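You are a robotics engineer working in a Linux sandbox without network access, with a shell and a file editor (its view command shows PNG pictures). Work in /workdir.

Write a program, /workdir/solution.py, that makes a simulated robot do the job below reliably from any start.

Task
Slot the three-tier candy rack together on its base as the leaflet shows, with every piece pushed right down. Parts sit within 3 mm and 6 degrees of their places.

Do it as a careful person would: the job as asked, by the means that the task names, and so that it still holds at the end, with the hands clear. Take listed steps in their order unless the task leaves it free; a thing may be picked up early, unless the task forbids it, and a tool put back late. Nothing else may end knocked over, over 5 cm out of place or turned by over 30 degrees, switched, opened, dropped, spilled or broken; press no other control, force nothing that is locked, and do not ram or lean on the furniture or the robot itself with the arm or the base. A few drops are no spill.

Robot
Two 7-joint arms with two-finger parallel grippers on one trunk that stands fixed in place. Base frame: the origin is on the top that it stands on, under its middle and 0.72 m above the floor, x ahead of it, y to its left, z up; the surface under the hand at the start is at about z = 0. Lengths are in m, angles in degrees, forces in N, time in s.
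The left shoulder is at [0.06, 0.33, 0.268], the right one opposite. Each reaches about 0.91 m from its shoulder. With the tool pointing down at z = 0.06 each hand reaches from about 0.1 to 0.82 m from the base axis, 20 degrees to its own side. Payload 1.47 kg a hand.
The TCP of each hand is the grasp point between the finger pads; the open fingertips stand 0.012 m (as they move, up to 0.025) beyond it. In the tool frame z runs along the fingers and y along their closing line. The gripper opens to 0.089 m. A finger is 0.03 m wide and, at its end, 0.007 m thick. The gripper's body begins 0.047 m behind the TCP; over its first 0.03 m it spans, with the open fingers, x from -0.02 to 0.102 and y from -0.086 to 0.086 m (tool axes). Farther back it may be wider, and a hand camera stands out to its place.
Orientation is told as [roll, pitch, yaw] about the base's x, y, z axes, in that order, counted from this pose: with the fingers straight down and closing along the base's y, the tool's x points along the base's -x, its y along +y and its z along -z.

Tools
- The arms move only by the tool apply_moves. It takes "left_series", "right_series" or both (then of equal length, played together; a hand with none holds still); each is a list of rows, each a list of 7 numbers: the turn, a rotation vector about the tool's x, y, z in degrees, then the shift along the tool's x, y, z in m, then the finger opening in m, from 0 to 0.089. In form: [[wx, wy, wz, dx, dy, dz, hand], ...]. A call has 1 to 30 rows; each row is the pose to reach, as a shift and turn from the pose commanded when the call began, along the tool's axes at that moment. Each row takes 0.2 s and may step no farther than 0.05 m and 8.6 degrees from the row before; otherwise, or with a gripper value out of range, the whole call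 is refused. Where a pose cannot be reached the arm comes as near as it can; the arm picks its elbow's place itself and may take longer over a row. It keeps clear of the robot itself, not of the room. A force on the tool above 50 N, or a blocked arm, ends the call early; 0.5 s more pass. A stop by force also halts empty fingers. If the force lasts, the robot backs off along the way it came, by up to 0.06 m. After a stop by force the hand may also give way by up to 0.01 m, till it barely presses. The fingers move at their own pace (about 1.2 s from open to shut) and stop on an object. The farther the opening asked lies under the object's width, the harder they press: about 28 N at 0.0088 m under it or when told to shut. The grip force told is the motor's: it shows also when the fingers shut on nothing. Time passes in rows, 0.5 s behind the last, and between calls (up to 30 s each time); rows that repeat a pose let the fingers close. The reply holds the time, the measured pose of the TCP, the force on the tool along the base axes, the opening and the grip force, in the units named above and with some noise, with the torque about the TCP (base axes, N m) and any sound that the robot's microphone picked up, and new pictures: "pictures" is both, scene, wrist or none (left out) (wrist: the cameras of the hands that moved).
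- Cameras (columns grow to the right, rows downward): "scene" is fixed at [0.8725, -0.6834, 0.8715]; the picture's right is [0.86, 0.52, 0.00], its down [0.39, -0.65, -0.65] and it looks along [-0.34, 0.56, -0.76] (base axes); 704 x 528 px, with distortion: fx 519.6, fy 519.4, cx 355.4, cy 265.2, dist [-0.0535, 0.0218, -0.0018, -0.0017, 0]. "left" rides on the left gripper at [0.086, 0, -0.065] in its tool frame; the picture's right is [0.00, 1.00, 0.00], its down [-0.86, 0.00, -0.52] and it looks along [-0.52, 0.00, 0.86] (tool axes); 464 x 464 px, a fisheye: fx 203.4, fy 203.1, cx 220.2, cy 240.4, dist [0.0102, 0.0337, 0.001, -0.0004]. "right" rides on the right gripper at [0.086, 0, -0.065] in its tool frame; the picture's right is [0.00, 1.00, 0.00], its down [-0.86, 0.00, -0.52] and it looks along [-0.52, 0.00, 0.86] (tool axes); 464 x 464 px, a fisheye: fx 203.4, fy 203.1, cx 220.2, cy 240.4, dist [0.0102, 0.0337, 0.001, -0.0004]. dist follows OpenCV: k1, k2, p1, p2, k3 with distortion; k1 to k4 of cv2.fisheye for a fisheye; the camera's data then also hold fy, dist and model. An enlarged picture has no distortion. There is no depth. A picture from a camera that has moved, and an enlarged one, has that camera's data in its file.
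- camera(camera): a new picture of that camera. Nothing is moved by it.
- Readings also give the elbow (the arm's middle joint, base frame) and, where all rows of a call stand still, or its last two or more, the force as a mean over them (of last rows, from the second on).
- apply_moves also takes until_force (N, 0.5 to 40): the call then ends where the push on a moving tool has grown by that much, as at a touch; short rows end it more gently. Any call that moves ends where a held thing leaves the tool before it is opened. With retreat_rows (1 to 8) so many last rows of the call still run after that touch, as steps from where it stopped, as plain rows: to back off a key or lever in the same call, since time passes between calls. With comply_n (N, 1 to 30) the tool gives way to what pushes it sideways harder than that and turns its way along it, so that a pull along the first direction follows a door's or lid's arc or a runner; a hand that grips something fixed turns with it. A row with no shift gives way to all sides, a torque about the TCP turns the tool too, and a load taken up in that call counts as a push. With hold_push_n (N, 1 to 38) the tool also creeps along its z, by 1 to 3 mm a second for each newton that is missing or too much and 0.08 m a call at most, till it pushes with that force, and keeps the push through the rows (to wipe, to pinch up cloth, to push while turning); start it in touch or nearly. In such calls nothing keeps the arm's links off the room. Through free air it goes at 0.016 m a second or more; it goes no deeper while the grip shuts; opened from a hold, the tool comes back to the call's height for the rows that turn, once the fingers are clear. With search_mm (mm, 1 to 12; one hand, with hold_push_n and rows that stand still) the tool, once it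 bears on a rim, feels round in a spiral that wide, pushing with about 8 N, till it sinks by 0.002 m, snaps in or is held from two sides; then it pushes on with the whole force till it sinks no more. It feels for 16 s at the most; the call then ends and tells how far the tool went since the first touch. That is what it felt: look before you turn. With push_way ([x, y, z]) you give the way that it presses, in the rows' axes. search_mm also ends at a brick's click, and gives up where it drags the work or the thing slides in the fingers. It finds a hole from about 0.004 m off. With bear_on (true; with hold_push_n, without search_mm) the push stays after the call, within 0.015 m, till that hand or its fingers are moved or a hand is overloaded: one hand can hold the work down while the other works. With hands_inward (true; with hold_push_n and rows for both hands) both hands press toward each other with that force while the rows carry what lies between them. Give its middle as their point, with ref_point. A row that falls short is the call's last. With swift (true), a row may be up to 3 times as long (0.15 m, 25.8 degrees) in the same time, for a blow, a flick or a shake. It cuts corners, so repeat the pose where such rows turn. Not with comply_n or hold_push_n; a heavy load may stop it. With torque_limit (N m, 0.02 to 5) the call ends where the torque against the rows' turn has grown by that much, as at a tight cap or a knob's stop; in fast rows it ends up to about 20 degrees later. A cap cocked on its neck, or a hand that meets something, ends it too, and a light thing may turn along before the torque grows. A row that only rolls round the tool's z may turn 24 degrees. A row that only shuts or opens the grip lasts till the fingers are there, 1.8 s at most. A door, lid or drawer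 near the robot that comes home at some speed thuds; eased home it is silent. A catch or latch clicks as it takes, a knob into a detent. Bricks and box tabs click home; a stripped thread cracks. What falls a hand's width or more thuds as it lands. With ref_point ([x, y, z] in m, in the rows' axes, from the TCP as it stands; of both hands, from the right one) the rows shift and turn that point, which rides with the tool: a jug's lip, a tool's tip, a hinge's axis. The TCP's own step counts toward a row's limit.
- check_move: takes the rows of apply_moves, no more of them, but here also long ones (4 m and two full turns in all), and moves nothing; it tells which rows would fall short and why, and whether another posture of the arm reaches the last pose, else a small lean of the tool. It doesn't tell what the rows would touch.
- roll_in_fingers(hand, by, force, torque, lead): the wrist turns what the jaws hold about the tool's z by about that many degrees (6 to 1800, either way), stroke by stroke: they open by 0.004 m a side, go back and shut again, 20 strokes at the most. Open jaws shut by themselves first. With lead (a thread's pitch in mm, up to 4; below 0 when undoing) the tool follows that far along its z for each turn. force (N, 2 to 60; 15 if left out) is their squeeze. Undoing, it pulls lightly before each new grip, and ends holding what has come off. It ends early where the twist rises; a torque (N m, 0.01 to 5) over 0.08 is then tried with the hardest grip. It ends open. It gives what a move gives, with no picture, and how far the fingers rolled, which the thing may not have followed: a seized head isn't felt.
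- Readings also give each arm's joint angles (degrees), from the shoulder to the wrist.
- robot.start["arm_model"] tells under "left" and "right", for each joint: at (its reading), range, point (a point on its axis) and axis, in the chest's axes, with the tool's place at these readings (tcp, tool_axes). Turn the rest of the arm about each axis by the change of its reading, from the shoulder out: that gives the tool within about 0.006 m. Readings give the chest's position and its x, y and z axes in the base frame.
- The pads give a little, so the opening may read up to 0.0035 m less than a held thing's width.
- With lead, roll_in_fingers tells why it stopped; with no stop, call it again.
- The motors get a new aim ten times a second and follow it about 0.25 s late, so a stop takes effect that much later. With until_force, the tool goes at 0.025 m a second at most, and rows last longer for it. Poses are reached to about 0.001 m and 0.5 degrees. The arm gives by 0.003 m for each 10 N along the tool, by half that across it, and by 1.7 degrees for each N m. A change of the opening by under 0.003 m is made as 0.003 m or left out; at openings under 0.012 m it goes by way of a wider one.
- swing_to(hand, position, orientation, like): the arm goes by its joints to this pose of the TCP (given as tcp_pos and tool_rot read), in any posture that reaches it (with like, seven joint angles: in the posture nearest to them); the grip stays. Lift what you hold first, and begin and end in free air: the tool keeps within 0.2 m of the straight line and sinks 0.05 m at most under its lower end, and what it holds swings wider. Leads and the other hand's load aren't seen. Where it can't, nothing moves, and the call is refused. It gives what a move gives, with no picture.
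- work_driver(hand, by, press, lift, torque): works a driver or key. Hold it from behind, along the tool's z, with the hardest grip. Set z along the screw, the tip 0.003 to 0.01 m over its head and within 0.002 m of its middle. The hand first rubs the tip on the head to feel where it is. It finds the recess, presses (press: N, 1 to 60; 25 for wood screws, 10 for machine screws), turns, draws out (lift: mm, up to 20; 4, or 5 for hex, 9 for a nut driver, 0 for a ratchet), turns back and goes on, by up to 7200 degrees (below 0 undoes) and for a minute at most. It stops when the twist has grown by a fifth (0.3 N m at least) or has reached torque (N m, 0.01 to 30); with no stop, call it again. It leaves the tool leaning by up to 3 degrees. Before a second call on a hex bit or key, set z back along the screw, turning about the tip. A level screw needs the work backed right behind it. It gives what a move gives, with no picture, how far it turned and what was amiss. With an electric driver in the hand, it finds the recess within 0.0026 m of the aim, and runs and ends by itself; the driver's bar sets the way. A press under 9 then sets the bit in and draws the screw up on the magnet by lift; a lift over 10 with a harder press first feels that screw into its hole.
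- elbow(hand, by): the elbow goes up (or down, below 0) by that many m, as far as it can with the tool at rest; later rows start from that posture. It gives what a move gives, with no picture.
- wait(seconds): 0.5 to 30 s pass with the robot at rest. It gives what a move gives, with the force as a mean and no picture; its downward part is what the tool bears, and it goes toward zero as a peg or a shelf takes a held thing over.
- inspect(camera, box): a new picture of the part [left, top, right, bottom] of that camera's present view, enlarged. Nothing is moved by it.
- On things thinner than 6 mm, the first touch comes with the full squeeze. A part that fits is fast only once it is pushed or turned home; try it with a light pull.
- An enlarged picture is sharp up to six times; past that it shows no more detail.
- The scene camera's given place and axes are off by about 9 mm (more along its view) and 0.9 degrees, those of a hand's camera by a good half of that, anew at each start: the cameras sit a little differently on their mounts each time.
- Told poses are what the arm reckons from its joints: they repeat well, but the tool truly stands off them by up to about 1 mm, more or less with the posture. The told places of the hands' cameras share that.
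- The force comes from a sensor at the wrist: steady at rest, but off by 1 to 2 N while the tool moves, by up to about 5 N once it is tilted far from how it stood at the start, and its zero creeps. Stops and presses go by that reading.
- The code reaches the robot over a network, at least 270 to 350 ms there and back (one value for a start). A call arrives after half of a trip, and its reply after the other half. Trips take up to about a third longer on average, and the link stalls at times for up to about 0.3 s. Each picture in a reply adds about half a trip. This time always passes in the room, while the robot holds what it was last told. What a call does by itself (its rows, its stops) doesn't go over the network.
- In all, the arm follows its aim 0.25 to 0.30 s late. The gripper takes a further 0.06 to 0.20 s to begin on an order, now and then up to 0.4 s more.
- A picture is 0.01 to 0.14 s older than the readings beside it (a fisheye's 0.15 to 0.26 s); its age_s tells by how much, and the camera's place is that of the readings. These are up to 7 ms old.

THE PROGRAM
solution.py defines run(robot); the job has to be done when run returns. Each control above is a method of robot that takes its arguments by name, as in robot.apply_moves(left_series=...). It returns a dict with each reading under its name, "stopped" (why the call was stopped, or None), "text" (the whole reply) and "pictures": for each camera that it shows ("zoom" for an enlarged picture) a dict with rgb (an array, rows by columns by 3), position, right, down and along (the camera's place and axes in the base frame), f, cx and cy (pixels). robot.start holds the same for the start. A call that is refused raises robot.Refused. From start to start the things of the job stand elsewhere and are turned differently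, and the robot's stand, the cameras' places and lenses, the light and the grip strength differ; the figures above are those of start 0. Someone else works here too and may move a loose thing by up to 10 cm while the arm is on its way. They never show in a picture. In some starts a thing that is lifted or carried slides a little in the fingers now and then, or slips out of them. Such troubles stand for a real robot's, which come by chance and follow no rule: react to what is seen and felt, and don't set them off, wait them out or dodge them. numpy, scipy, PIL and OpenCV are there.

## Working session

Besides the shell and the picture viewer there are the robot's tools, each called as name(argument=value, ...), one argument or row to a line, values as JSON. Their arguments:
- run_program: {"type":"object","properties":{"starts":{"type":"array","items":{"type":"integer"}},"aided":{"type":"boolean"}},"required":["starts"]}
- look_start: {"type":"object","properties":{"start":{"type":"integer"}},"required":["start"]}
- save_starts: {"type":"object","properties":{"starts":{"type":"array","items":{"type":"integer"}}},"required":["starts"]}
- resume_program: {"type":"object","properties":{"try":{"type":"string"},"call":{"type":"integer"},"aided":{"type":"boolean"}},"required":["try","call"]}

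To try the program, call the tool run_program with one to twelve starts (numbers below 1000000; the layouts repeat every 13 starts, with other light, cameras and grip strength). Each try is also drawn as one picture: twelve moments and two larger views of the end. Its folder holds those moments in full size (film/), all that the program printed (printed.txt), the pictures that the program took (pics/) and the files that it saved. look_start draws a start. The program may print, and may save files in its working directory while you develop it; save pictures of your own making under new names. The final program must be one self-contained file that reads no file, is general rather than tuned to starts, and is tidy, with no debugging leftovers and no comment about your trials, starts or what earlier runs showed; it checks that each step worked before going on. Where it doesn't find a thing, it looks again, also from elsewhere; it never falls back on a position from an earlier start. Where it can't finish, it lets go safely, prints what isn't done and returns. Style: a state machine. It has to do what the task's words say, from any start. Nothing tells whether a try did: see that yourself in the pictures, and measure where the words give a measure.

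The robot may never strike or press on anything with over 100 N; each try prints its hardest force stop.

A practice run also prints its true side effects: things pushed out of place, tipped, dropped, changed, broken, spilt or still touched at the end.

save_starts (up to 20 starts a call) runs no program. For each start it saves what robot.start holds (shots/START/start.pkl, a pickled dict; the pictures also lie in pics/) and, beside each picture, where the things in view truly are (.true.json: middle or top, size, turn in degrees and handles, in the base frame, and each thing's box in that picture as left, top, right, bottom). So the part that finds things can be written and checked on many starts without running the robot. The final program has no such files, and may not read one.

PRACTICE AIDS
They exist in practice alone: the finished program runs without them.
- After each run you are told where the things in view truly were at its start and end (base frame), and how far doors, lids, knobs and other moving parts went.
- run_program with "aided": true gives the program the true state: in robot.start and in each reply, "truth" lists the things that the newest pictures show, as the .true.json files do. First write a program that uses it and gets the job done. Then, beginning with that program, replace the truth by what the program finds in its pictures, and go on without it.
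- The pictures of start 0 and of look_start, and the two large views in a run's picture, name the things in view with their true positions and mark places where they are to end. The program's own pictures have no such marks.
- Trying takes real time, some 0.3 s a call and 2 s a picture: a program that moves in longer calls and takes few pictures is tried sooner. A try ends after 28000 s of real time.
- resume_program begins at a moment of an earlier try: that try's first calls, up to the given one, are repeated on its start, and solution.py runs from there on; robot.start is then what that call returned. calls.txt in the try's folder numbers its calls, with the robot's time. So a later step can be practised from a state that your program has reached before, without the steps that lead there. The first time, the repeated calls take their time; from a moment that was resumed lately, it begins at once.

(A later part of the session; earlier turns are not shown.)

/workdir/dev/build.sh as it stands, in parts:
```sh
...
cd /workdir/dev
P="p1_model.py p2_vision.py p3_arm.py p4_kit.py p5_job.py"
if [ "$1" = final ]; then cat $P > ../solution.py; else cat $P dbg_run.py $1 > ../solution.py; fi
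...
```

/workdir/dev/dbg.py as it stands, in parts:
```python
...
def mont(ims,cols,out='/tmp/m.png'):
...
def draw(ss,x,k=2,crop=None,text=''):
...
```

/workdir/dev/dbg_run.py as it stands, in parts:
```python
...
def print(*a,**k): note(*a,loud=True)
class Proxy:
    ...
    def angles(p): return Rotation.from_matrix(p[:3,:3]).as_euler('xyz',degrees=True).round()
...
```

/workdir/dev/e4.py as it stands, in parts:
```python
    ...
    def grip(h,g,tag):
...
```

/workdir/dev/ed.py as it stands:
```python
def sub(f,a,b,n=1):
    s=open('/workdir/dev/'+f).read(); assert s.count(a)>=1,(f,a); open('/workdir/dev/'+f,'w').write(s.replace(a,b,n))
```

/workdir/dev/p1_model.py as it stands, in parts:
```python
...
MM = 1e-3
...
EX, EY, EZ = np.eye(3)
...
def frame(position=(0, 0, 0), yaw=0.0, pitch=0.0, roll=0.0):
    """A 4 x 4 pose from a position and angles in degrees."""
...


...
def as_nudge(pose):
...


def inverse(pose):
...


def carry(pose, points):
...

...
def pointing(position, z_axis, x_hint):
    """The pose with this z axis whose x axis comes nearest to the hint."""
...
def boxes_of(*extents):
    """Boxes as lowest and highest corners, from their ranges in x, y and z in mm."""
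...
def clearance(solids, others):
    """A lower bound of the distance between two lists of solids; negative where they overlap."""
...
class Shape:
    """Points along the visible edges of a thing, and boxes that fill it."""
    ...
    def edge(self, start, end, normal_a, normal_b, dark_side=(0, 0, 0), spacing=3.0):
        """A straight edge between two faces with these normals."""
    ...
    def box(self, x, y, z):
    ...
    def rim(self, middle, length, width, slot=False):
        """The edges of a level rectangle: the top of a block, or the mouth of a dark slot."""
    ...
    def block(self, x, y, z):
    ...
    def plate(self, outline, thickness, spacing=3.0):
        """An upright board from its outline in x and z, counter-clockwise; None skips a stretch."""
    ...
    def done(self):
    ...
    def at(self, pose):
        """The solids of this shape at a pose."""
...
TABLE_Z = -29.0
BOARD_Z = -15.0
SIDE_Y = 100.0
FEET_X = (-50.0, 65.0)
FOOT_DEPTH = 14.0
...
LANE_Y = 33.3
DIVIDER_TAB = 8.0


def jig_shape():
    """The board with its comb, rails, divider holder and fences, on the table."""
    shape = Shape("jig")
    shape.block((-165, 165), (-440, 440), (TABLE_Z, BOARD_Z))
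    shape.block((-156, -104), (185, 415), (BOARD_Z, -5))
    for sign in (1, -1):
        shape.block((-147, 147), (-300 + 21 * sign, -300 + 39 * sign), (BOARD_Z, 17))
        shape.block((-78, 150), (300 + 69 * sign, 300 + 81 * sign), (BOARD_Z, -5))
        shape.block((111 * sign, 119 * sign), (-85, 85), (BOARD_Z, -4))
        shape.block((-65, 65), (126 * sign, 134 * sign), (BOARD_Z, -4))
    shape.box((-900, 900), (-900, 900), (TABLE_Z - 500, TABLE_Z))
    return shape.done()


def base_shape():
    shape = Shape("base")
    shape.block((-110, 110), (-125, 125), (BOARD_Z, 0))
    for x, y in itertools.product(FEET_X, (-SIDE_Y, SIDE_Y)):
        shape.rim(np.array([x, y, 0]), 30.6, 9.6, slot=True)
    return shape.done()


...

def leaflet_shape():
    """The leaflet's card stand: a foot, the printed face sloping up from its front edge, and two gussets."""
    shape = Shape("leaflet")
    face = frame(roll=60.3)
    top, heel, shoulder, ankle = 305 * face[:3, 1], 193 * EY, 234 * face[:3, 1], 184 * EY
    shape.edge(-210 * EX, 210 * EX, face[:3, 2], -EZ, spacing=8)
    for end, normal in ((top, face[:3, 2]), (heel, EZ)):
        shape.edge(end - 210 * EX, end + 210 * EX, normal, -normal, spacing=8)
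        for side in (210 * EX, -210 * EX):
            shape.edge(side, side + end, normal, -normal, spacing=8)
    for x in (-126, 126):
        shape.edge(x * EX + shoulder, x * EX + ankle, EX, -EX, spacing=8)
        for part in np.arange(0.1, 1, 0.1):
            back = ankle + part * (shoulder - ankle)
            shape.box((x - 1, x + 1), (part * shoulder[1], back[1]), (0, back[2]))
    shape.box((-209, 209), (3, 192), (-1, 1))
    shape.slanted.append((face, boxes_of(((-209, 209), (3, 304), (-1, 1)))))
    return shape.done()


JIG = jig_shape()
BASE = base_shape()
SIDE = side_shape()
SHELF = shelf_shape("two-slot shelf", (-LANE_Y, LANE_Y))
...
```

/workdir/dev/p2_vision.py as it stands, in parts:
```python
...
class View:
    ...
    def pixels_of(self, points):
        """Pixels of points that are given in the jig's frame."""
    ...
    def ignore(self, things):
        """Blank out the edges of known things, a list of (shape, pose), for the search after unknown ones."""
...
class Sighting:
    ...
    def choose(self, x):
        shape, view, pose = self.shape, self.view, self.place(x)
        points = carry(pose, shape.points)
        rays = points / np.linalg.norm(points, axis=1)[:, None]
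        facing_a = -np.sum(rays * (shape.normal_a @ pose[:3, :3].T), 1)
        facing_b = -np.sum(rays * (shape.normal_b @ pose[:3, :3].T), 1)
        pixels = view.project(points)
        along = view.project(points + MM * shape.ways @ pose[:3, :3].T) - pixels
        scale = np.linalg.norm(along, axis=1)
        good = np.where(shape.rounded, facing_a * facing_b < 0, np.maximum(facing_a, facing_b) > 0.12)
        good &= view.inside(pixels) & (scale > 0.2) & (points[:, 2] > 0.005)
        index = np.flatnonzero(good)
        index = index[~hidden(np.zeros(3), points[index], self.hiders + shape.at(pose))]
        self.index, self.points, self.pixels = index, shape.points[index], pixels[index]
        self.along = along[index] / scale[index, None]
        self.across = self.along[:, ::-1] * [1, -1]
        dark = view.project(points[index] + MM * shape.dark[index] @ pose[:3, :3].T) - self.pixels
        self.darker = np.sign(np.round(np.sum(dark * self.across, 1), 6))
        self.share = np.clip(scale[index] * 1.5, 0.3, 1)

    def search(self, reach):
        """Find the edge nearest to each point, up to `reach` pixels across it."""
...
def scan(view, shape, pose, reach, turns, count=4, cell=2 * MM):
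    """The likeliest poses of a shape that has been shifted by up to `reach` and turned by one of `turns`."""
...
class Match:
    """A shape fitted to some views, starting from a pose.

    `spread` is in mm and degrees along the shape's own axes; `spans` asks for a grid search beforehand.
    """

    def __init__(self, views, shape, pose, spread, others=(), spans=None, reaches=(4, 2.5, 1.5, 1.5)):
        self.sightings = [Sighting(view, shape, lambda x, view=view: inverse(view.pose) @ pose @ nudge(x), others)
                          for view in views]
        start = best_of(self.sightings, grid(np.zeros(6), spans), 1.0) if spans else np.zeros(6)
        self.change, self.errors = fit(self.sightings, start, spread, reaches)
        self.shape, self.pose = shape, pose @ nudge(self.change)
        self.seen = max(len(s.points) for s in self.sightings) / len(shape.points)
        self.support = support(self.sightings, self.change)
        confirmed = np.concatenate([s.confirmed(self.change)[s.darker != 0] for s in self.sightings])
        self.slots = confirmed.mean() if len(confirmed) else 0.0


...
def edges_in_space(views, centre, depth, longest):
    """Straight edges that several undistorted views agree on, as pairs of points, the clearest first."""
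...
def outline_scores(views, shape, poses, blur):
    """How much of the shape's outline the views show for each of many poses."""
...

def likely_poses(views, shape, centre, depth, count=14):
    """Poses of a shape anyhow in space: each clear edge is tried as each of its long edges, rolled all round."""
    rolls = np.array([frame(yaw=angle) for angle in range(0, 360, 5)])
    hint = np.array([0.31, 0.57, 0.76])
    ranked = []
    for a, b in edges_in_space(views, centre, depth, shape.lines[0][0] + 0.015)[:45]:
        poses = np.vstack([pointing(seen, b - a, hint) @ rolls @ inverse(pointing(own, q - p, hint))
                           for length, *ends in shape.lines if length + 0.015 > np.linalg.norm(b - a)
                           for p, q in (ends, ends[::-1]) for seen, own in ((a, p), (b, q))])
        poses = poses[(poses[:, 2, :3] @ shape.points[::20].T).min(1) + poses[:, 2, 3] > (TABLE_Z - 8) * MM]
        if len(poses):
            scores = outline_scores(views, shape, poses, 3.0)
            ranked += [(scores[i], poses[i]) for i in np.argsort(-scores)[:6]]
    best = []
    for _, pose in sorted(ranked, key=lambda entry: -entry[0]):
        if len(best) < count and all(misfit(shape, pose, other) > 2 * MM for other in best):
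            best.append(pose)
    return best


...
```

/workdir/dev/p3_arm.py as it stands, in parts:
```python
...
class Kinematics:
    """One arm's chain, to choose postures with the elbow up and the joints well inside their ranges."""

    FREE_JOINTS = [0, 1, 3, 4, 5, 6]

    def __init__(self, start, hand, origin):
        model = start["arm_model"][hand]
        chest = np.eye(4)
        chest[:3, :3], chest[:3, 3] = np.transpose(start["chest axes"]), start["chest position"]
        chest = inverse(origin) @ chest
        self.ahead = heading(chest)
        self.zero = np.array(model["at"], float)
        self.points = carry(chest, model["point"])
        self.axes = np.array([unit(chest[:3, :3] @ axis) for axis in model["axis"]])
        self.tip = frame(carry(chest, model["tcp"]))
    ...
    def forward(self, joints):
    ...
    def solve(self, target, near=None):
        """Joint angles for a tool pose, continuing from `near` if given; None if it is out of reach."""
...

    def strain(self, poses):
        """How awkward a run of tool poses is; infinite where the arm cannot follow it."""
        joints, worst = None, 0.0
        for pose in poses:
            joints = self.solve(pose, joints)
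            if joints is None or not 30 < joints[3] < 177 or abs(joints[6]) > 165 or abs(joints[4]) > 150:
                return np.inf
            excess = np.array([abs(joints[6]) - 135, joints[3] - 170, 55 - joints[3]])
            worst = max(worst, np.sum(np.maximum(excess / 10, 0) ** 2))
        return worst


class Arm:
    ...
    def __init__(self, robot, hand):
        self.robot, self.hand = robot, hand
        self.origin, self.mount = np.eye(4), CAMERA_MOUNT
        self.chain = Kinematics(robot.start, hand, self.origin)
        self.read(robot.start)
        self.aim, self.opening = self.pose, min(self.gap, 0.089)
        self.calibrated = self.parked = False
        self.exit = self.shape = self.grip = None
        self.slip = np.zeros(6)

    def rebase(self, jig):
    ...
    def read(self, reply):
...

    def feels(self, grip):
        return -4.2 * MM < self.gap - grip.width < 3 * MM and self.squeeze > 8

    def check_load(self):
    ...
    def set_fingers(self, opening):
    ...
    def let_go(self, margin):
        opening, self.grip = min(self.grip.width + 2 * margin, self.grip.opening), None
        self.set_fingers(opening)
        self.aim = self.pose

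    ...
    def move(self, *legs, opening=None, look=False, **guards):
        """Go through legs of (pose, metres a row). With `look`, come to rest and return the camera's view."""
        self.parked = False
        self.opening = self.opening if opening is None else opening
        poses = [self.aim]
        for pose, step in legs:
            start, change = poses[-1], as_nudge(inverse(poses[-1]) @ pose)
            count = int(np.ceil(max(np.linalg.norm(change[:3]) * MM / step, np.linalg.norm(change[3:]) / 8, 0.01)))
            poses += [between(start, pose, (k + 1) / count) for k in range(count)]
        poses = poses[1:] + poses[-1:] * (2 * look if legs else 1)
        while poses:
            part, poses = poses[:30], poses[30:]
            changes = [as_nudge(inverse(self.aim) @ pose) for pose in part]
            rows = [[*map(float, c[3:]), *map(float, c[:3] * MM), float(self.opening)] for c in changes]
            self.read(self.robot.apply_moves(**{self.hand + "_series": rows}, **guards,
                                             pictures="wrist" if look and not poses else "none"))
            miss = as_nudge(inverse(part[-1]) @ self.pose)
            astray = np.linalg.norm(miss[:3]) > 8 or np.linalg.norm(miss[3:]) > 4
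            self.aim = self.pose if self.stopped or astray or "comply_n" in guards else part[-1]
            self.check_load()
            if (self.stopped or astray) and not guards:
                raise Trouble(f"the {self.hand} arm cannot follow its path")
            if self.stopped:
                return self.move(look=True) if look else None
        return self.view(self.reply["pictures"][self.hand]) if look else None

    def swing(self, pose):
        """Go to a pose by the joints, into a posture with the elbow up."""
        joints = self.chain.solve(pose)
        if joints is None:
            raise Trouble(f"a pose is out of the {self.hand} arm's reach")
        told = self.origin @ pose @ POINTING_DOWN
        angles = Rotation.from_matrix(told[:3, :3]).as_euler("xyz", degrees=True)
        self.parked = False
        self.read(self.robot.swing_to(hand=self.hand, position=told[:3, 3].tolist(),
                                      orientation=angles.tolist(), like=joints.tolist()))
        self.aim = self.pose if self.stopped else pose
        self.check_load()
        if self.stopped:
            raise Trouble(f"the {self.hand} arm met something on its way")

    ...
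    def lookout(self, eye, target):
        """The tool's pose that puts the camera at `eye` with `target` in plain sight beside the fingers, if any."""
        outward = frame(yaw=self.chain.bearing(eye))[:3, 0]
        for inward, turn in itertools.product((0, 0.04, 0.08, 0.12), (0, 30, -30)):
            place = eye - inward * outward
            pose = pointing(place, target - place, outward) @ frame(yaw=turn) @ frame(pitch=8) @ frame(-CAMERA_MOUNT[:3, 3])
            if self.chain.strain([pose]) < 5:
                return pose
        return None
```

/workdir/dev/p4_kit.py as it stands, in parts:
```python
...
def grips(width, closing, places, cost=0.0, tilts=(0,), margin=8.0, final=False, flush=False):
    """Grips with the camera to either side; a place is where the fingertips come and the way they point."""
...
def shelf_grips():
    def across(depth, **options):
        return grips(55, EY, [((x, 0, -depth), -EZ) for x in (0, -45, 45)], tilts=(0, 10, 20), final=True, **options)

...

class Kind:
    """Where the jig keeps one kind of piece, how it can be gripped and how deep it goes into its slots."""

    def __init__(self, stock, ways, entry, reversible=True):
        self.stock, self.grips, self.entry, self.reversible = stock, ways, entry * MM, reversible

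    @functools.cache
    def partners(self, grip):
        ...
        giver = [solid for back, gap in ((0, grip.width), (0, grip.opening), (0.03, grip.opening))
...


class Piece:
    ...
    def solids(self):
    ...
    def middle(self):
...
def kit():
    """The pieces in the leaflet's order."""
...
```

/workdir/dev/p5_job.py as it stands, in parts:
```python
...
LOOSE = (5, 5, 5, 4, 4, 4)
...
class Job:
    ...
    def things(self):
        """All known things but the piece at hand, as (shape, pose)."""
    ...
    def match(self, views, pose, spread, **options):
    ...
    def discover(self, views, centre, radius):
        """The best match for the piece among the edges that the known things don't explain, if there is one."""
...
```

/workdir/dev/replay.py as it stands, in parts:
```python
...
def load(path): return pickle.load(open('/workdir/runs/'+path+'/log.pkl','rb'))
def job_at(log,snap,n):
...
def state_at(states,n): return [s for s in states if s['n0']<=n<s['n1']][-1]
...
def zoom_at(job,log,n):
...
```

View /tmp/m.png

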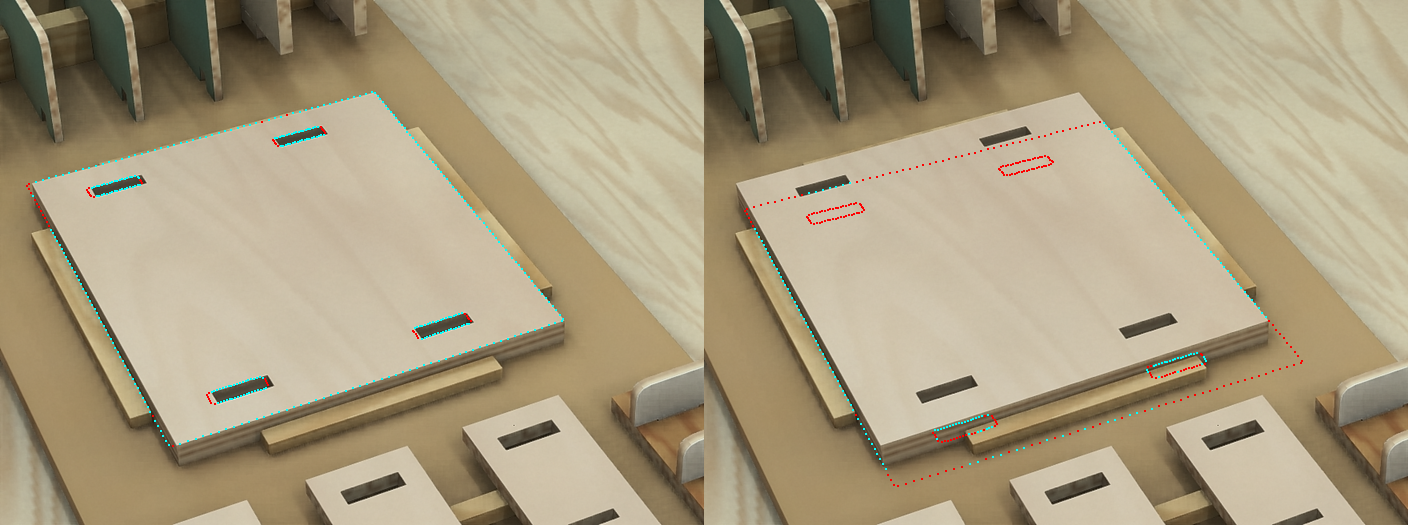

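```bash
cd /workdir/dev && cat > t29.py <<'E'
exec(open('replay.py').read())
sh=Shape('slots'); sh.box((-110,110),(-125,125),(BOARD_Z,0))
for x,y in itertools.product(FEET_X,(-SIDE_Y,SIDE_Y)): sh.rim(np.array([x,y,0]),30.6,9.6,slot=True)
SLOTS=sh.done()
for path in sorted(glob.glob('../runs/01[378]_*/log.pkl')):
    run=path.split('/')[2]; log,states,ms=load(run)
    st=[s for s in states if s['name']=='register'][0]
    job=job_at(log,st,st['n1']-1); job.piece=None
    job.scene.pose=inverse(job.arms[0].origin)@job.scene.told
    view=zoom_at(job,log,st['n1']-1)
    stock=[s for p in kit() for s in p.solids()]
    res=[]
    for guess in scan(view,BASE,np.eye(4),0.08,range(-3,4),count=3):
        m0=Match([view],SLOTS,guess,(10,10,20,1,1,2),stock,reaches=(12,8,4,2))
        m=Match([view],BASE,m0.pose,(10,10,20,1.5,1.5,2),stock,reaches=(4,3,2,1.5,1.5))
        res.append(m)
    m=max(res,key=lambda m:m.support+m.slots)
    print(run,'%.2f %.2f'%(m.support,m.slots),as_nudge(m.pose).round(1),end=' | ' if run[-1] in '02468' else '\n')
E
python t29.py
```

```text
013_start0 1.00 1.00 [-6.  -4.6 -9.3 -0.2 -0.1 -0.3] | 013_start10 1.00 1.00 [-5.2  8.9 10.9 -0.1 -0.2 -0.7] | 013_start11 1.00 1.00 [-8.2 -4.1 11.7 -0.3  0.7 -0. ]
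013_start12 1.00 1.00 [-4.3 -9.2  1.  -0.2 -0.1  0.8] | 013_start13 1.00 1.00 [  2.3 -20.6 -23.8  -0.3  -0.3   0.2]
013_start14 1.00 1.00 [ -4.7 -13.9   4.2  -0.1   0.5   0.1] | 013_start2 1.00 1.00 [ 3.5  3.4  4.4  0.3 -0.  -0.3] | 013_start4 0.99 1.00 [10.1  5.6 -5.6  0.7 -0.4 -0.2] | 013_start5 1.00 1.00 [25.9  3.5 -3.2  0.5 -1.2 -0.3]
013_start6 1.00 1.00 [ 19.7 -25.9   8.8  -1.1  -0.5   0.3] | 013_start7 1.00 1.00 [12.6 -1.8 12.9 -0.6 -0.1  0.2]
013_start9 1.00 1.00 [-12.    6.7  12.8   0.3   1.2  -0.2]
017_start0 1.00 1.00 [-5.9 -4.5 -8.9 -0.2 -0.1 -0.3] | 017_start1 1.00 1.00 [ 6.  -8.6 -1.3 -0.3  0.3  0.7]
017_start8 1.00 1.00 [  9.4 -16.6  -0.9   0.3  -0.4   0.6] | 017_start9 1.00 1.00 [-12.1   6.9  11.4   0.3   1.2  -0.2]
018_start15 1.00 1.00 [-24.6  -8.4 -16.   -0.5  -0.3  -0.8]
018_start16 1.00 1.00 [ -2.8 -11.1   1.7  -0.4   0.1   0.5] | 018_start17 1.00 1.00 [-16.9  13.3  -5.3   0.8   0.3  -0.3]
018_start18 1.00 1.00 [-8.   4.2 -3.9  0.3 -0.2 -0.4] | 018_start19 1.00 1.00 [ 2.3 -0.2 -3.3  0.   0.3  0.5]
018_start20 1.00 1.00 [ 19.  -32.5 -25.1  -0.2  -0.2   1.2] | 018_start21 1.00 1.00 [  6.7 -24.2 -17.8  -0.7  -0.1   0.7]
018_start22 1.00 1.00 [-22.4  -4.4   8.4  -0.2   0.8   0.5] | 018_start23 1.00 1.00 [-10.6  -0.7  -1.1  -0.2   0.2   0.1]
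018_start24 1.00 1.00 [ -6.3  -0.9 -13.2   0.5   0.1   0.1] | 018_start25 1.00 1.00 [-21.    7.   -6.2   0.    0.3  -0.3]
018_start26 1.00 1.00 [ 16.1 -12.7  14.1  -0.8  -0.4  -0.2] | 
```

```bash
cd /workdir/dev && cat > t30.py <<'E'
exec(open('replay.py').read())
TN={'side':'side','two-slot shelf':'shelf','one-slot shelf':'shelf','lip':'lip','header':'header','divider':'divider'}
def centre_of(shape): return np.array({'side':(0,0,55),'lip':(0,0,37.5),'header':(0,0,56),'divider':(0,0,9)}.get(shape.name,(0,0,-4.5)))*MM
def ang(p): return Rotation.from_matrix(p[:3,:3]).as_euler('xyz',degrees=True).round()
def cases(pattern):
    for path in sorted(glob.glob('../runs/%s/log.pkl'%pattern)):
        run=path.split('/')[2]; log,states,ms=load(run); seen=set()
        for st in states:
            if st['name']!='search' or st['piece'] in seen: continue
            seen.add(st['piece'])
            ns=[n for n in range(st['n0'],st['n1']) if log[n][0]=='inspect'][:5]
            if len(ns)<3: continue
            job=job_at(log,st['before'],st['n0']-1); p=job.piece; o=job.arms[0].origin
            views=[zoom_at(job,log,n) for n in ns]
            ts=[t for n in range(st['n0'],st['n1']) for t in log[n][3].get('truth',[]) if TN[p.shape.name] in t['name']]
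            others=[carry(q.pose,centre_of(q.shape)) for q in job.pieces if q is not p]
            ts=[(carry(inverse(o),t['centre']),t) for t in ts]
            ts=[t for t in ts if min(np.linalg.norm(t[0]-x) for x in others)>0.006]
            yield run,st,job,views,(ts[0] if ts else None)
if __name__=='__main__':
  for run,st,job,views,t in cases(sys.argv[1]):
    p=job.piece; centre=p.middle()*[1,1,0]+0.03*EZ; t0=time.time()
    m=job.discover(views,centre,0.2)
    print(run[4:],st['n0'],p.name,'last',(p.middle()/MM).round(),'true',t and ((t[0]/MM).round().tolist(),t[1]['tilt']),'->',m and ('%.2f seen %.2f'%(m.support,m.seen),ang(m.pose).tolist(),t and round(np.linalg.norm(carry(m.pose,centre_of(p.shape))-t[0])/MM,1)))
E
python t30.py '018_*' | sed 's/np.float64//'
```

```text
start15 220 divider 1 last [ 65. -33. 169.] true ([70.0, -49.0, 71.0], 81) -> ('0.82 seen 0.56', [2.0, -0.0, -90.0], (187.7))
start16 134 lip 1 last [ 95.   0. 172.] true ([171.0, -76.0, -15.0], 108) -> ('0.88 seen 0.68', [-109.0, -0.0, -90.0], (1.5))
start17 101 shelf 2 last [ -0.   0. 119.] true ([1.0, 0.0, 82.0], 0) -> None
start18 80 shelf 1 last [  7. 150. 168.] true ([-27.0, 246.0, -3.0], 4) -> ('1.00 seen 1.00', [0.0, -4.0, -91.0], (0.8))
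start19 136 lip 1 last [ 95.  -0. 172.] true ([96.0, -2.0, 46.0], 4) -> ('0.94 seen 0.57', [3.0, -3.0, 89.0], (1.4))
start20 127 shelf 1 last [ 62.   0. 169.] true ([47.0, 41.0, 53.0], 24) -> ('0.96 seen 1.00', [-1.0, 25.0, -88.0], (1.2))
start23 97 shelf 2 last [  0.  -1. 168.] true ([1.0, -0.0, 104.0], 0) -> ('0.94 seen 0.85', [0.0, 0.0, 91.0], (0.6))
start23 259 divider 2 last [-129.  255.  154.] true ([-130.0, 254.0, 4.0], 0) -> ('0.87 seen 0.16', [-15.0, 17.0, 81.0], (122.5))
start24 98 shelf 1 last [ 62.   0. 169.] true ([45.0, 42.0, 54.0], 25) -> ('0.86 seen 1.00', [-3.0, 25.0, -93.0], (1.1))
start24 149 shelf 2 last [ 89. 237. 155.] true ([112.0, 296.0, -1.0], 0) -> ('1.00 seen 1.00', [-0.0, -0.0, -91.0], (2.2))
start24 236 lip 2 last [ 33.  -0. 146.] true ([28.0, -3.0, 95.0], 7) -> ('0.92 seen 0.59', [7.0, 0.0, -90.0], (1.7))
start24 305 header last [-95.  -0. 175.] true ([-94.0, 6.0, 144.0], 6) -> ('0.89 seen 0.51', [1.0, 6.0, 89.0], (0.5))
start25 40 left side last [-40. -23. 219.] true ([-99.0, -144.0, 88.0], 28) -> None
start26 116 shelf 3 last [-53.  30. 163.] true ([-12.0, 184.0, 53.0], 32) -> ('0.96 seen 0.95', [-0.0, -32.0, -93.0], (1.6))
start26 168 lip 1 last [ 96.  -0. 106.] true ([93.0, -1.0, 38.0], 0) -> ('0.96 seen 0.54', [0.0, 0.0, 90.0], (0.8))
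```

```bash
cd /workdir/dev && cat > t31.py <<'E'
exec(open('t30.py').read().split("if __name__")[0])
ims=[]
for pat in ('018_start15','018_start25'):
  for run,st,job,views,t in cases(pat):
    p=job.piece; centre=p.middle()*[1,1,0]+0.03*EZ
    m=job.discover(views,centre,0.2)
    for v in views[:4]:
        im=draw([s for s in m.sightings if s.view is v],m.change,k=1) if m else big(v)
        x,y=v.pixels_of(t[0][None])[0]; ImageDraw.Draw(im).ellipse([x-4,y-4,x+4,y+4],outline='magenta'); ims.append(im.resize((380,380)))
mont(ims,4)
E
python t31.py
```

```text
(no output)
```

View /tmp/m.png

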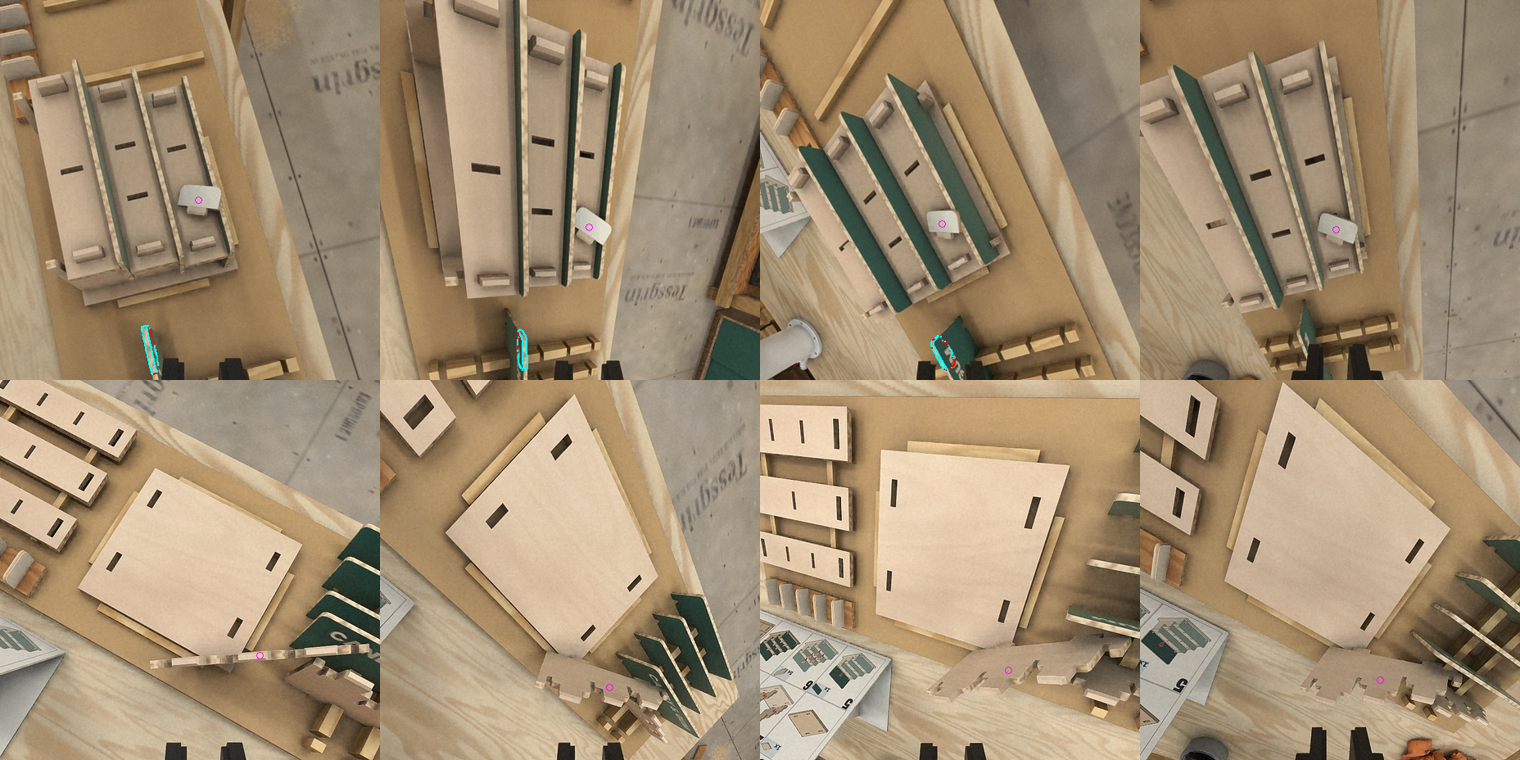

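```bash
cd /workdir/dev && cat > t32.py <<'E'
exec(open('t30.py').read().split("if __name__")[0])
for pat in ('018_start15','018_start25'):
  for run,st,job,views,t in cases(pat):
    p=job.piece; centre=p.middle()*[1,1,0]+0.03*EZ
    if pat.endswith('15'): job.pieces[8].pose=job.pieces[8].kind.stock[0]
    for v in views: v.ignore(job.things())
    E=edges_in_space(views,centre,0.2,p.shape.lines[0][0]+.015)
    print(run,len(E),[round(l[0]*1000) for l in p.shape.lines],[(i,round(np.linalg.norm(a-b)*1000)) for i,(a,b) in enumerate(E) if np.linalg.norm((a+b)/2-t[0])<p.shape.radius*1.1][:25])
    t0=time.time(); G=likely_poses(views,p.shape,centre,0.2,count=60); print(time.time()-t0)
    for i,g in enumerate(G):
        d=np.linalg.norm(carry(g,centre_of(p.shape))-t[0])/MM
        if d<20 or i<3:
            m=job.match(views,g,LOOSE,reaches=(8,5,3,2,1.5))
            print('  ',i,'sc %.1f d %.0f'%(outline_scores(views,p.shape,g[None],3.0)[0],d),ang(g),'-> d %.1f sup %.2f seen %.2f clr %.1f'%(np.linalg.norm(carry(m.pose,centre_of(p.shape))-t[0])/MM,m.support,m.seen,clearance(p.shape.at(m.pose),job.solids())/MM))
E
python t32.py | cut -c1-330 | head -50
```

```text
018_start15 277 [36, 36, 24, 24, 21, 21, 18, 18, 18, 18, 14, 14] [(16, 41), (21, 51), (27, 42), (29, 42), (30, 48), (33, 19), (38, 21), (39, 36), (59, 43), (72, 44), (73, 25)]
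3.8577589988708496
   0 sc 68.0 d 191 [ -4.  -5. -90.] -> d 188.4 sup 0.80 seen 0.56 clr 49.7
   1 sc 67.3 d 192 [-171.    0.   90.] -> d 190.0 sup 0.48 seen 0.62 clr 48.3
   2 sc 63.8 d 153 [-6. -0. 90.] -> d 155.6 sup 0.94 seen 0.15 clr -4.6
   54 sc 46.8 d 3 [-74. -20. -34.] -> d 1.2 sup 0.85 seen 0.58 clr 0.3
018_start25 305 [112, 112, 85, 85, 43, 43, 34, 34, 34, 34, 34, 34] [(1, 84), (2, 127), (3, 81), (7, 120), (16, 68), (22, 71), (25, 66), (26, 80), (32, 65), (34, 61), (35, 52), (41, 50), (47, 27), (48, 42), (49, 39), (50, 68), (54, 30), (57, 43), (58, 24), (59, 39), (62, 72), (66, 29), (69, 105), (80, 121), (81, 28)]
6.382493734359741
   0 sc 20.2 d 285 [-104.  -60.  -75.] -> d 285.5 sup 0.26 seen 0.50 clr -3.5
   1 sc 19.3 d 303 [-117.  -62.  -60.] -> d 302.4 sup 0.27 seen 0.49 clr -19.4
   2 sc 19.2 d 278 [-102.  -56.  -77.] -> d 278.3 sup 0.24 seen 0.53 clr -4.0
   11 sc 16.7 d 2 [ 14. -22. -63.] -> d 0.8 sup 0.87 seen 0.65 clr -3.8
   15 sc 16.4 d 5 [ 14. -24. -62.] -> d 0.8 sup 0.87 seen 0.65 clr -3.8
   26 sc 15.4 d 11 [ 14. -24. -62.] -> d 8.5 sup 0.54 seen 0.65 clr -3.6
   35 sc 14.4 d 5 [ 19. -22. -63.] -> d 0.8 sup 0.73 seen 0.65 clr -3.5
   36 sc 14.1 d 6 [  9. -22. -63.] -> d 4.4 sup 0.47 seen 0.66 clr -1.5
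   43 sc 13.7 d 15 [ 12. -25. -57.] -> d 10.7 sup 0.42 seen 0.64 clr -6.7
   45 sc 13.6 d 7 [ 19. -24. -62.] -> d 2.8 sup 0.62 seen 0.64 clr -5.5
```

```bash
cd /workdir/dev && cat > t33.py <<'E'
exec(open('replay.py').read())
for path in sorted(glob.glob('../runs/%s/log.pkl'%sys.argv[1])):
    run=path.split('/')[2]; log,states,ms=load(run)
    for n,(name,tag,kw,r) in enumerate(log):
        if r.get('stopped') and 'left the tool' in r['text']+str(r['stopped']):
            h='left' if 'left_series' in kw else 'right'; st=state_at(states,n)
            print(run,n,tag,len(kw.get(h+'_series',[])),(carry(inverse(st['cal'][h][1]),r[h+'_tcp_pos'])/MM).round(),r['stopped'][:70],[ (l[1][:5],l[3].get('clock')) for l in log[n-3:n+1]])
E
python t33.py '01[378]_*'; grep -h "slipped" ../runs/018_*/notes.txt | sort | uniq -c | sort -rn | head -3; grep -c DROP ../runs/018_*/notes.txt | cut -d/ -f3-
```

```text
013_start11 56 transport shelf 1 21 [-49. 300. 166.] stopped in row 9 (left hand): the held thing left the tool; the comman [('appro', 141.9), ('grasp', 146.0), ('grasp', 147.7), ('trans', 150.3)]
013_start2 172 transport divider 1 23 [-129.  207.  218.] stopped in row 10 (left hand): the held thing left the tool; the comma [('appro', 426.0), ('grasp', 430.0), ('grasp', 431.7), ('trans', 434.5)]
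013_start6 26 transport left side 25 [ -0. 100. 246.] stopped in row 24 (right hand): the held thing left the tool; the comm [('appro', 67.7), ('grasp', 71.6), ('grasp', 73.3), ('trans', 79.1)]
017_start9 79 grasp left side 1 [-63. -80. 331.] stopped in row 1 (left hand): the held thing left the tool; the comman [('appro', 198.7), ('appro', None), ('grasp', 203.6), ('grasp', 205.7)]
017_start9 81 recover left side 6 [  -2. -140.  415.] stopped in row 5 (right hand): the held thing left the tool; the comma [('grasp', 203.6), ('grasp', 205.7), ('recov', 207.6), ('recov', 209.5)]
      3 shelf 2: it slipped out of the fingers
      3 shelf 1: it slipped out of the fingers
      3 lip 1: it slipped out of the fingers
018_start15/notes.txt:2
018_start16/notes.txt:1
018_start17/notes.txt:1
018_start18/notes.txt:1
018_start19/notes.txt:1
018_start20/notes.txt:1
018_start21/notes.txt:1
018_start22/notes.txt:0
018_start23/notes.txt:2
018_start24/notes.txt:4
018_start25/notes.txt:1
018_start26/notes.txt:2
```

```bash
cd /workdir/dev
mkdir -p v18 && cp p*.py v18/ && python - <<'E'
from ed import sub
s=open('p1_model.py').read()
a=s.index('def leaflet_shape'); b=s.index('JIG = jig_shape()')
s=s[:a]+'''def leaflet_shape():
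    """The leaflet's card stand, from the middle of its printed face: a foot slopes back from its lower edge."""
    shape = Shape("leaflet")
    shape.plate([(210, -152.5), (210, 152.5), (-210, 152.5), (-210, -152.5)], LEAFLET_THICKNESS, spacing=8)
    shape.box((-210, 210), (-LEAFLET_THICKNESS / 2, LEAFLET_THICKNESS / 2), (-152.5, 152.5))
    fold, foot = -152.5 * EZ, frame(-152.5 * MM * EZ, roll=29.7)
    back, normal = foot[:3, 1], foot[:3, 2]
    shape.slanted.append((foot, boxes_of(((-209, 209), (3, 192), (-1, 1)))))
    shape.edge(fold + 193 * back - 210 * EX, fold + 193 * back + 210 * EX, normal, -normal, spacing=8)
    for side in (1, -1):
        shape.edge(fold + side * 210 * EX, fold + side * 210 * EX + 193 * back, normal, -normal, spacing=8)
        shape.edge(fold + side * 126 * EX + 234 * EZ, fold + side * 126 * EX + 184 * back, EX, -EX, spacing=8)
        for z in range(-130, 80, 20):
            shape.box((side * 125, side * 127), (0, np.interp(z, (-143, -61, 72), (0, 150, 0))), (z - 10, z + 10))
    return shape.done()


'''+s[b:]
s=s.replace('''def base_shape():
    shape = Shape("base")
    shape.block((-110, 110), (-125, 125), (BOARD_Z, 0))
''','''def base_shape(outline):
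    shape = Shape("base")
    (shape.block if outline else shape.box)((-110, 110), (-125, 125), (BOARD_Z, 0))
''').replace("BASE = base_shape()\n","BASE = base_shape(outline=True)\nBASE_SLOTS = base_shape(outline=False)\n")
s=s.replace("DIVIDER_TAB = 8.0\n","DIVIDER_TAB = 8.0\nLEAFLET_THICKNESS = 3.0\n").replace("BOARD_Z = -15.0\n","BOARD_Z = -15.0\nBOARD_X = 165.0\n").replace("shape.block((-165, 165), (-440","shape.block((-BOARD_X, BOARD_X), (-440")
open('p1_model.py','w').write(s)

sub('p2_vision.py','''        self.share = np.clip(scale[index] * 1.5, 0.3, 1)
''','''        self.share = np.clip(scale[index] * 1.5, 0.3, 1)
        self.novel = view.novel[(*np.round(self.pixels[:, ::-1]).astype(int).T, 0)]
''')
sub('p2_vision.py','''    `spread` is in mm and degrees along the shape's own axes; `spans` asks for a grid search beforehand.
    """''','''    `spread` is in mm and degrees along the shape's own axes; `spans` asks for a grid search beforehand.
    `evidence` weighs the confirmed against the missing outline, leaving out the edges of known things.
    """''')
sub('p2_vision.py','''        confirmed = np.concatenate([s.confirmed(self.change)[s.darker''','''        self.evidence = sum((2 * s.confirmed(self.change) - 1) @ (s.share * s.novel) for s in self.sightings) / len(shape.points)
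        confirmed = np.concatenate([s.confirmed(self.change)[s.darker''')
sub('p2_vision.py',"def likely_poses(views, shape, centre, depth, count=14):","def likely_poses(views, shape, centre, depth, count=28):")

sub('p3_arm.py','''    FREE_JOINTS = [0, 1, 3, 4, 5, 6]
''','''    FREE_JOINTS = [0, 1, 3, 4, 5, 6]
    LOWEST, HIGHEST = (-165, -50, -1, 30, -150, -80, -165), (165, 100, 1, 177, 150, 170, 165)
    FOREARM = boxes_of(((-60, 60), (-50, 50), (-50, 340)))
''')
sub('p3_arm.py','''    def strain(self, poses):
        """How awkward a run of tool poses is; infinite where the arm cannot follow it."""
        joints, worst = None, 0.0
        for pose in poses:
            joints = self.solve(pose, joints)
            if joints is None or not 30 < joints[3] < 177 or abs(joints[6]) > 165 or abs(joints[4]) > 150:
                return np.inf
''','''    def strain(self, poses, obstacles=()):
        """How awkward a run of tool poses is; infinite where the arm cannot follow it or its forearm meets something."""
        joints, worst = None, 0.0
        for pose in poses:
            joints = self.solve(pose, joints)
            if joints is None or np.any(joints != np.clip(joints, self.LOWEST, self.HIGHEST)):
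                return np.inf
            _, points, axes = self.forward(joints)
            backwards = axes[4] * np.sign(axes[4] @ (points[3] - points[5]))
            if clearance([(pointing(points[5], backwards, axes[5]), self.FOREARM)], obstacles) < 0.005:
                return np.inf
''')
sub('p3_arm.py','''            self.read(self.robot.apply_moves(**{self.hand + "_series": rows}, **guards,
                                             pictures="wrist" if look and not poses else "none"))
            miss = as_nudge(inverse(part[-1]) @ self.pose)
            astray = np.linalg.norm(miss[:3]) > 8 or np.linalg.norm(miss[3:]) > 4
            self.aim = self.pose if self.stopped or astray or "comply_n" in guards else part[-1]
            self.check_load()
            if (self.stopped or astray) and not guards:
''','''            resting = look and not poses
            self.read(self.robot.apply_moves(**{self.hand + "_series": rows}, **guards,
                                             pictures="wrist" if resting else "none"))
            miss = np.abs(as_nudge(inverse(part[-1]) @ self.pose) * [1, 1, 1, 2, 2, 2]).max()
            self.aim = self.pose if self.stopped or "comply_n" in guards or miss > (2 if resting else 6) else part[-1]
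            self.check_load()
            if (self.stopped or miss > 12) and not guards:
''')
sub('p3_arm.py','''        """Go to a pose by the joints, into a posture with the elbow up."""''','''        """Go to a pose by the joints, into a posture with the elbow up; failing that, in a straight line."""''')
sub('p3_arm.py','''        self.read(self.robot.swing_to(hand=self.hand, position=told[:3, 3].tolist(),
                                      orientation=angles.tolist(), like=joints.tolist()))
''','''        try:
            self.read(self.robot.swing_to(hand=self.hand, position=told[:3, 3].tolist(),
                                          orientation=angles.tolist(), like=joints.tolist()))
        except self.robot.Refused:
            self.move((pose, 0.03))
''')
sub('p3_arm.py','''itertools.product((0, 0.04, 0.08, 0.12), (0, 30, -30))''','''itertools.product((0, 0.04, -0.04, 0.08, -0.08, 0.12, -0.12), (0, 30, -30))''')
sub('p3_arm.py','''    def feels(self, grip):
        return -4.2 * MM < self.gap - grip.width < 3 * MM and self.squeeze > 8
''','''    def pinches(self):
        return self.gap > 0.8 * MM and self.squeeze > 8

    def feels(self, grip):
        return self.pinches() and -4.2 * MM < self.gap - grip.width < 3 * MM
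''')
sub('p3_arm.py','''        opening, self.grip = min(self.grip.width + 2 * margin, self.grip.opening), None
        self.set_fingers(opening)
''','''        self.grip = None
        self.set_fingers(min(self.gap + 2 * MM + 2 * margin, 0.089))
''')

sub('p4_kit.py','''for x in (0, -45, 45)], tilts=(0, 10, 20), final=True, **options)''','''for x in (0, -45, 45, -80, 80)], tilts=(0, 10, 20), final=True, **options)''')
sub('p4_kit.py','''class Kind:''','''def leaflet_grips():
    places = [((x, 0, 130), -EZ) for x in (0, -80, 80, -160, 160)]
    places += [((side * 188, 0, z), -side * EX) for side in (1, -1) for z in (0, 60, 120)]
    return grips(LEAFLET_THICKNESS, EY, places, tilts=(0, 20, 40), margin=10, final=True)


class Kind:''')
E
grep -n "let_go" p5_job.py; python - <<'E'
exec(open('/workdir/dev/replay.py').read())
log,states,ms=load('018_start26')
print(sorted({(l[1].split(' ')[1],round(l[3][h+'_finger_gap']*1000,1),round(l[3][h+'_gripper_force'])) for l in log if l[1].startswith('lift') for h in ('left','right') if h+'_finger_gap' in l[3] and h+'_series' in l[2]}))
print([(l[3].get('left_finger_gap'),l[3].get('left_gripper_force'),l[3].get('right_finger_gap'),l[3].get('right_gripper_force')) for l in log if l[0]=='wait'])
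E
```

```text
313:        arm.let_go(0.008)
455:            giver.let_go(0.008)
554:        arm.let_go(0.006)
[('divider', 6.0, 26), ('divider', 6.0, 27), ('divider', 6.0, 28), ('header', 6.0, 27), ('header', 6.0, 28), ('left', 8.9, 27), ('left', 8.9, 28), ('lip', 6.0, 27), ('lip', 6.0, 28), ('right', 8.9, 28), ('shelf', 54.7, 28)]
[(0.0403, 0.1, 0.0211, 0.1), (0.0672, 0.1, 0.0, 22.2)]
```

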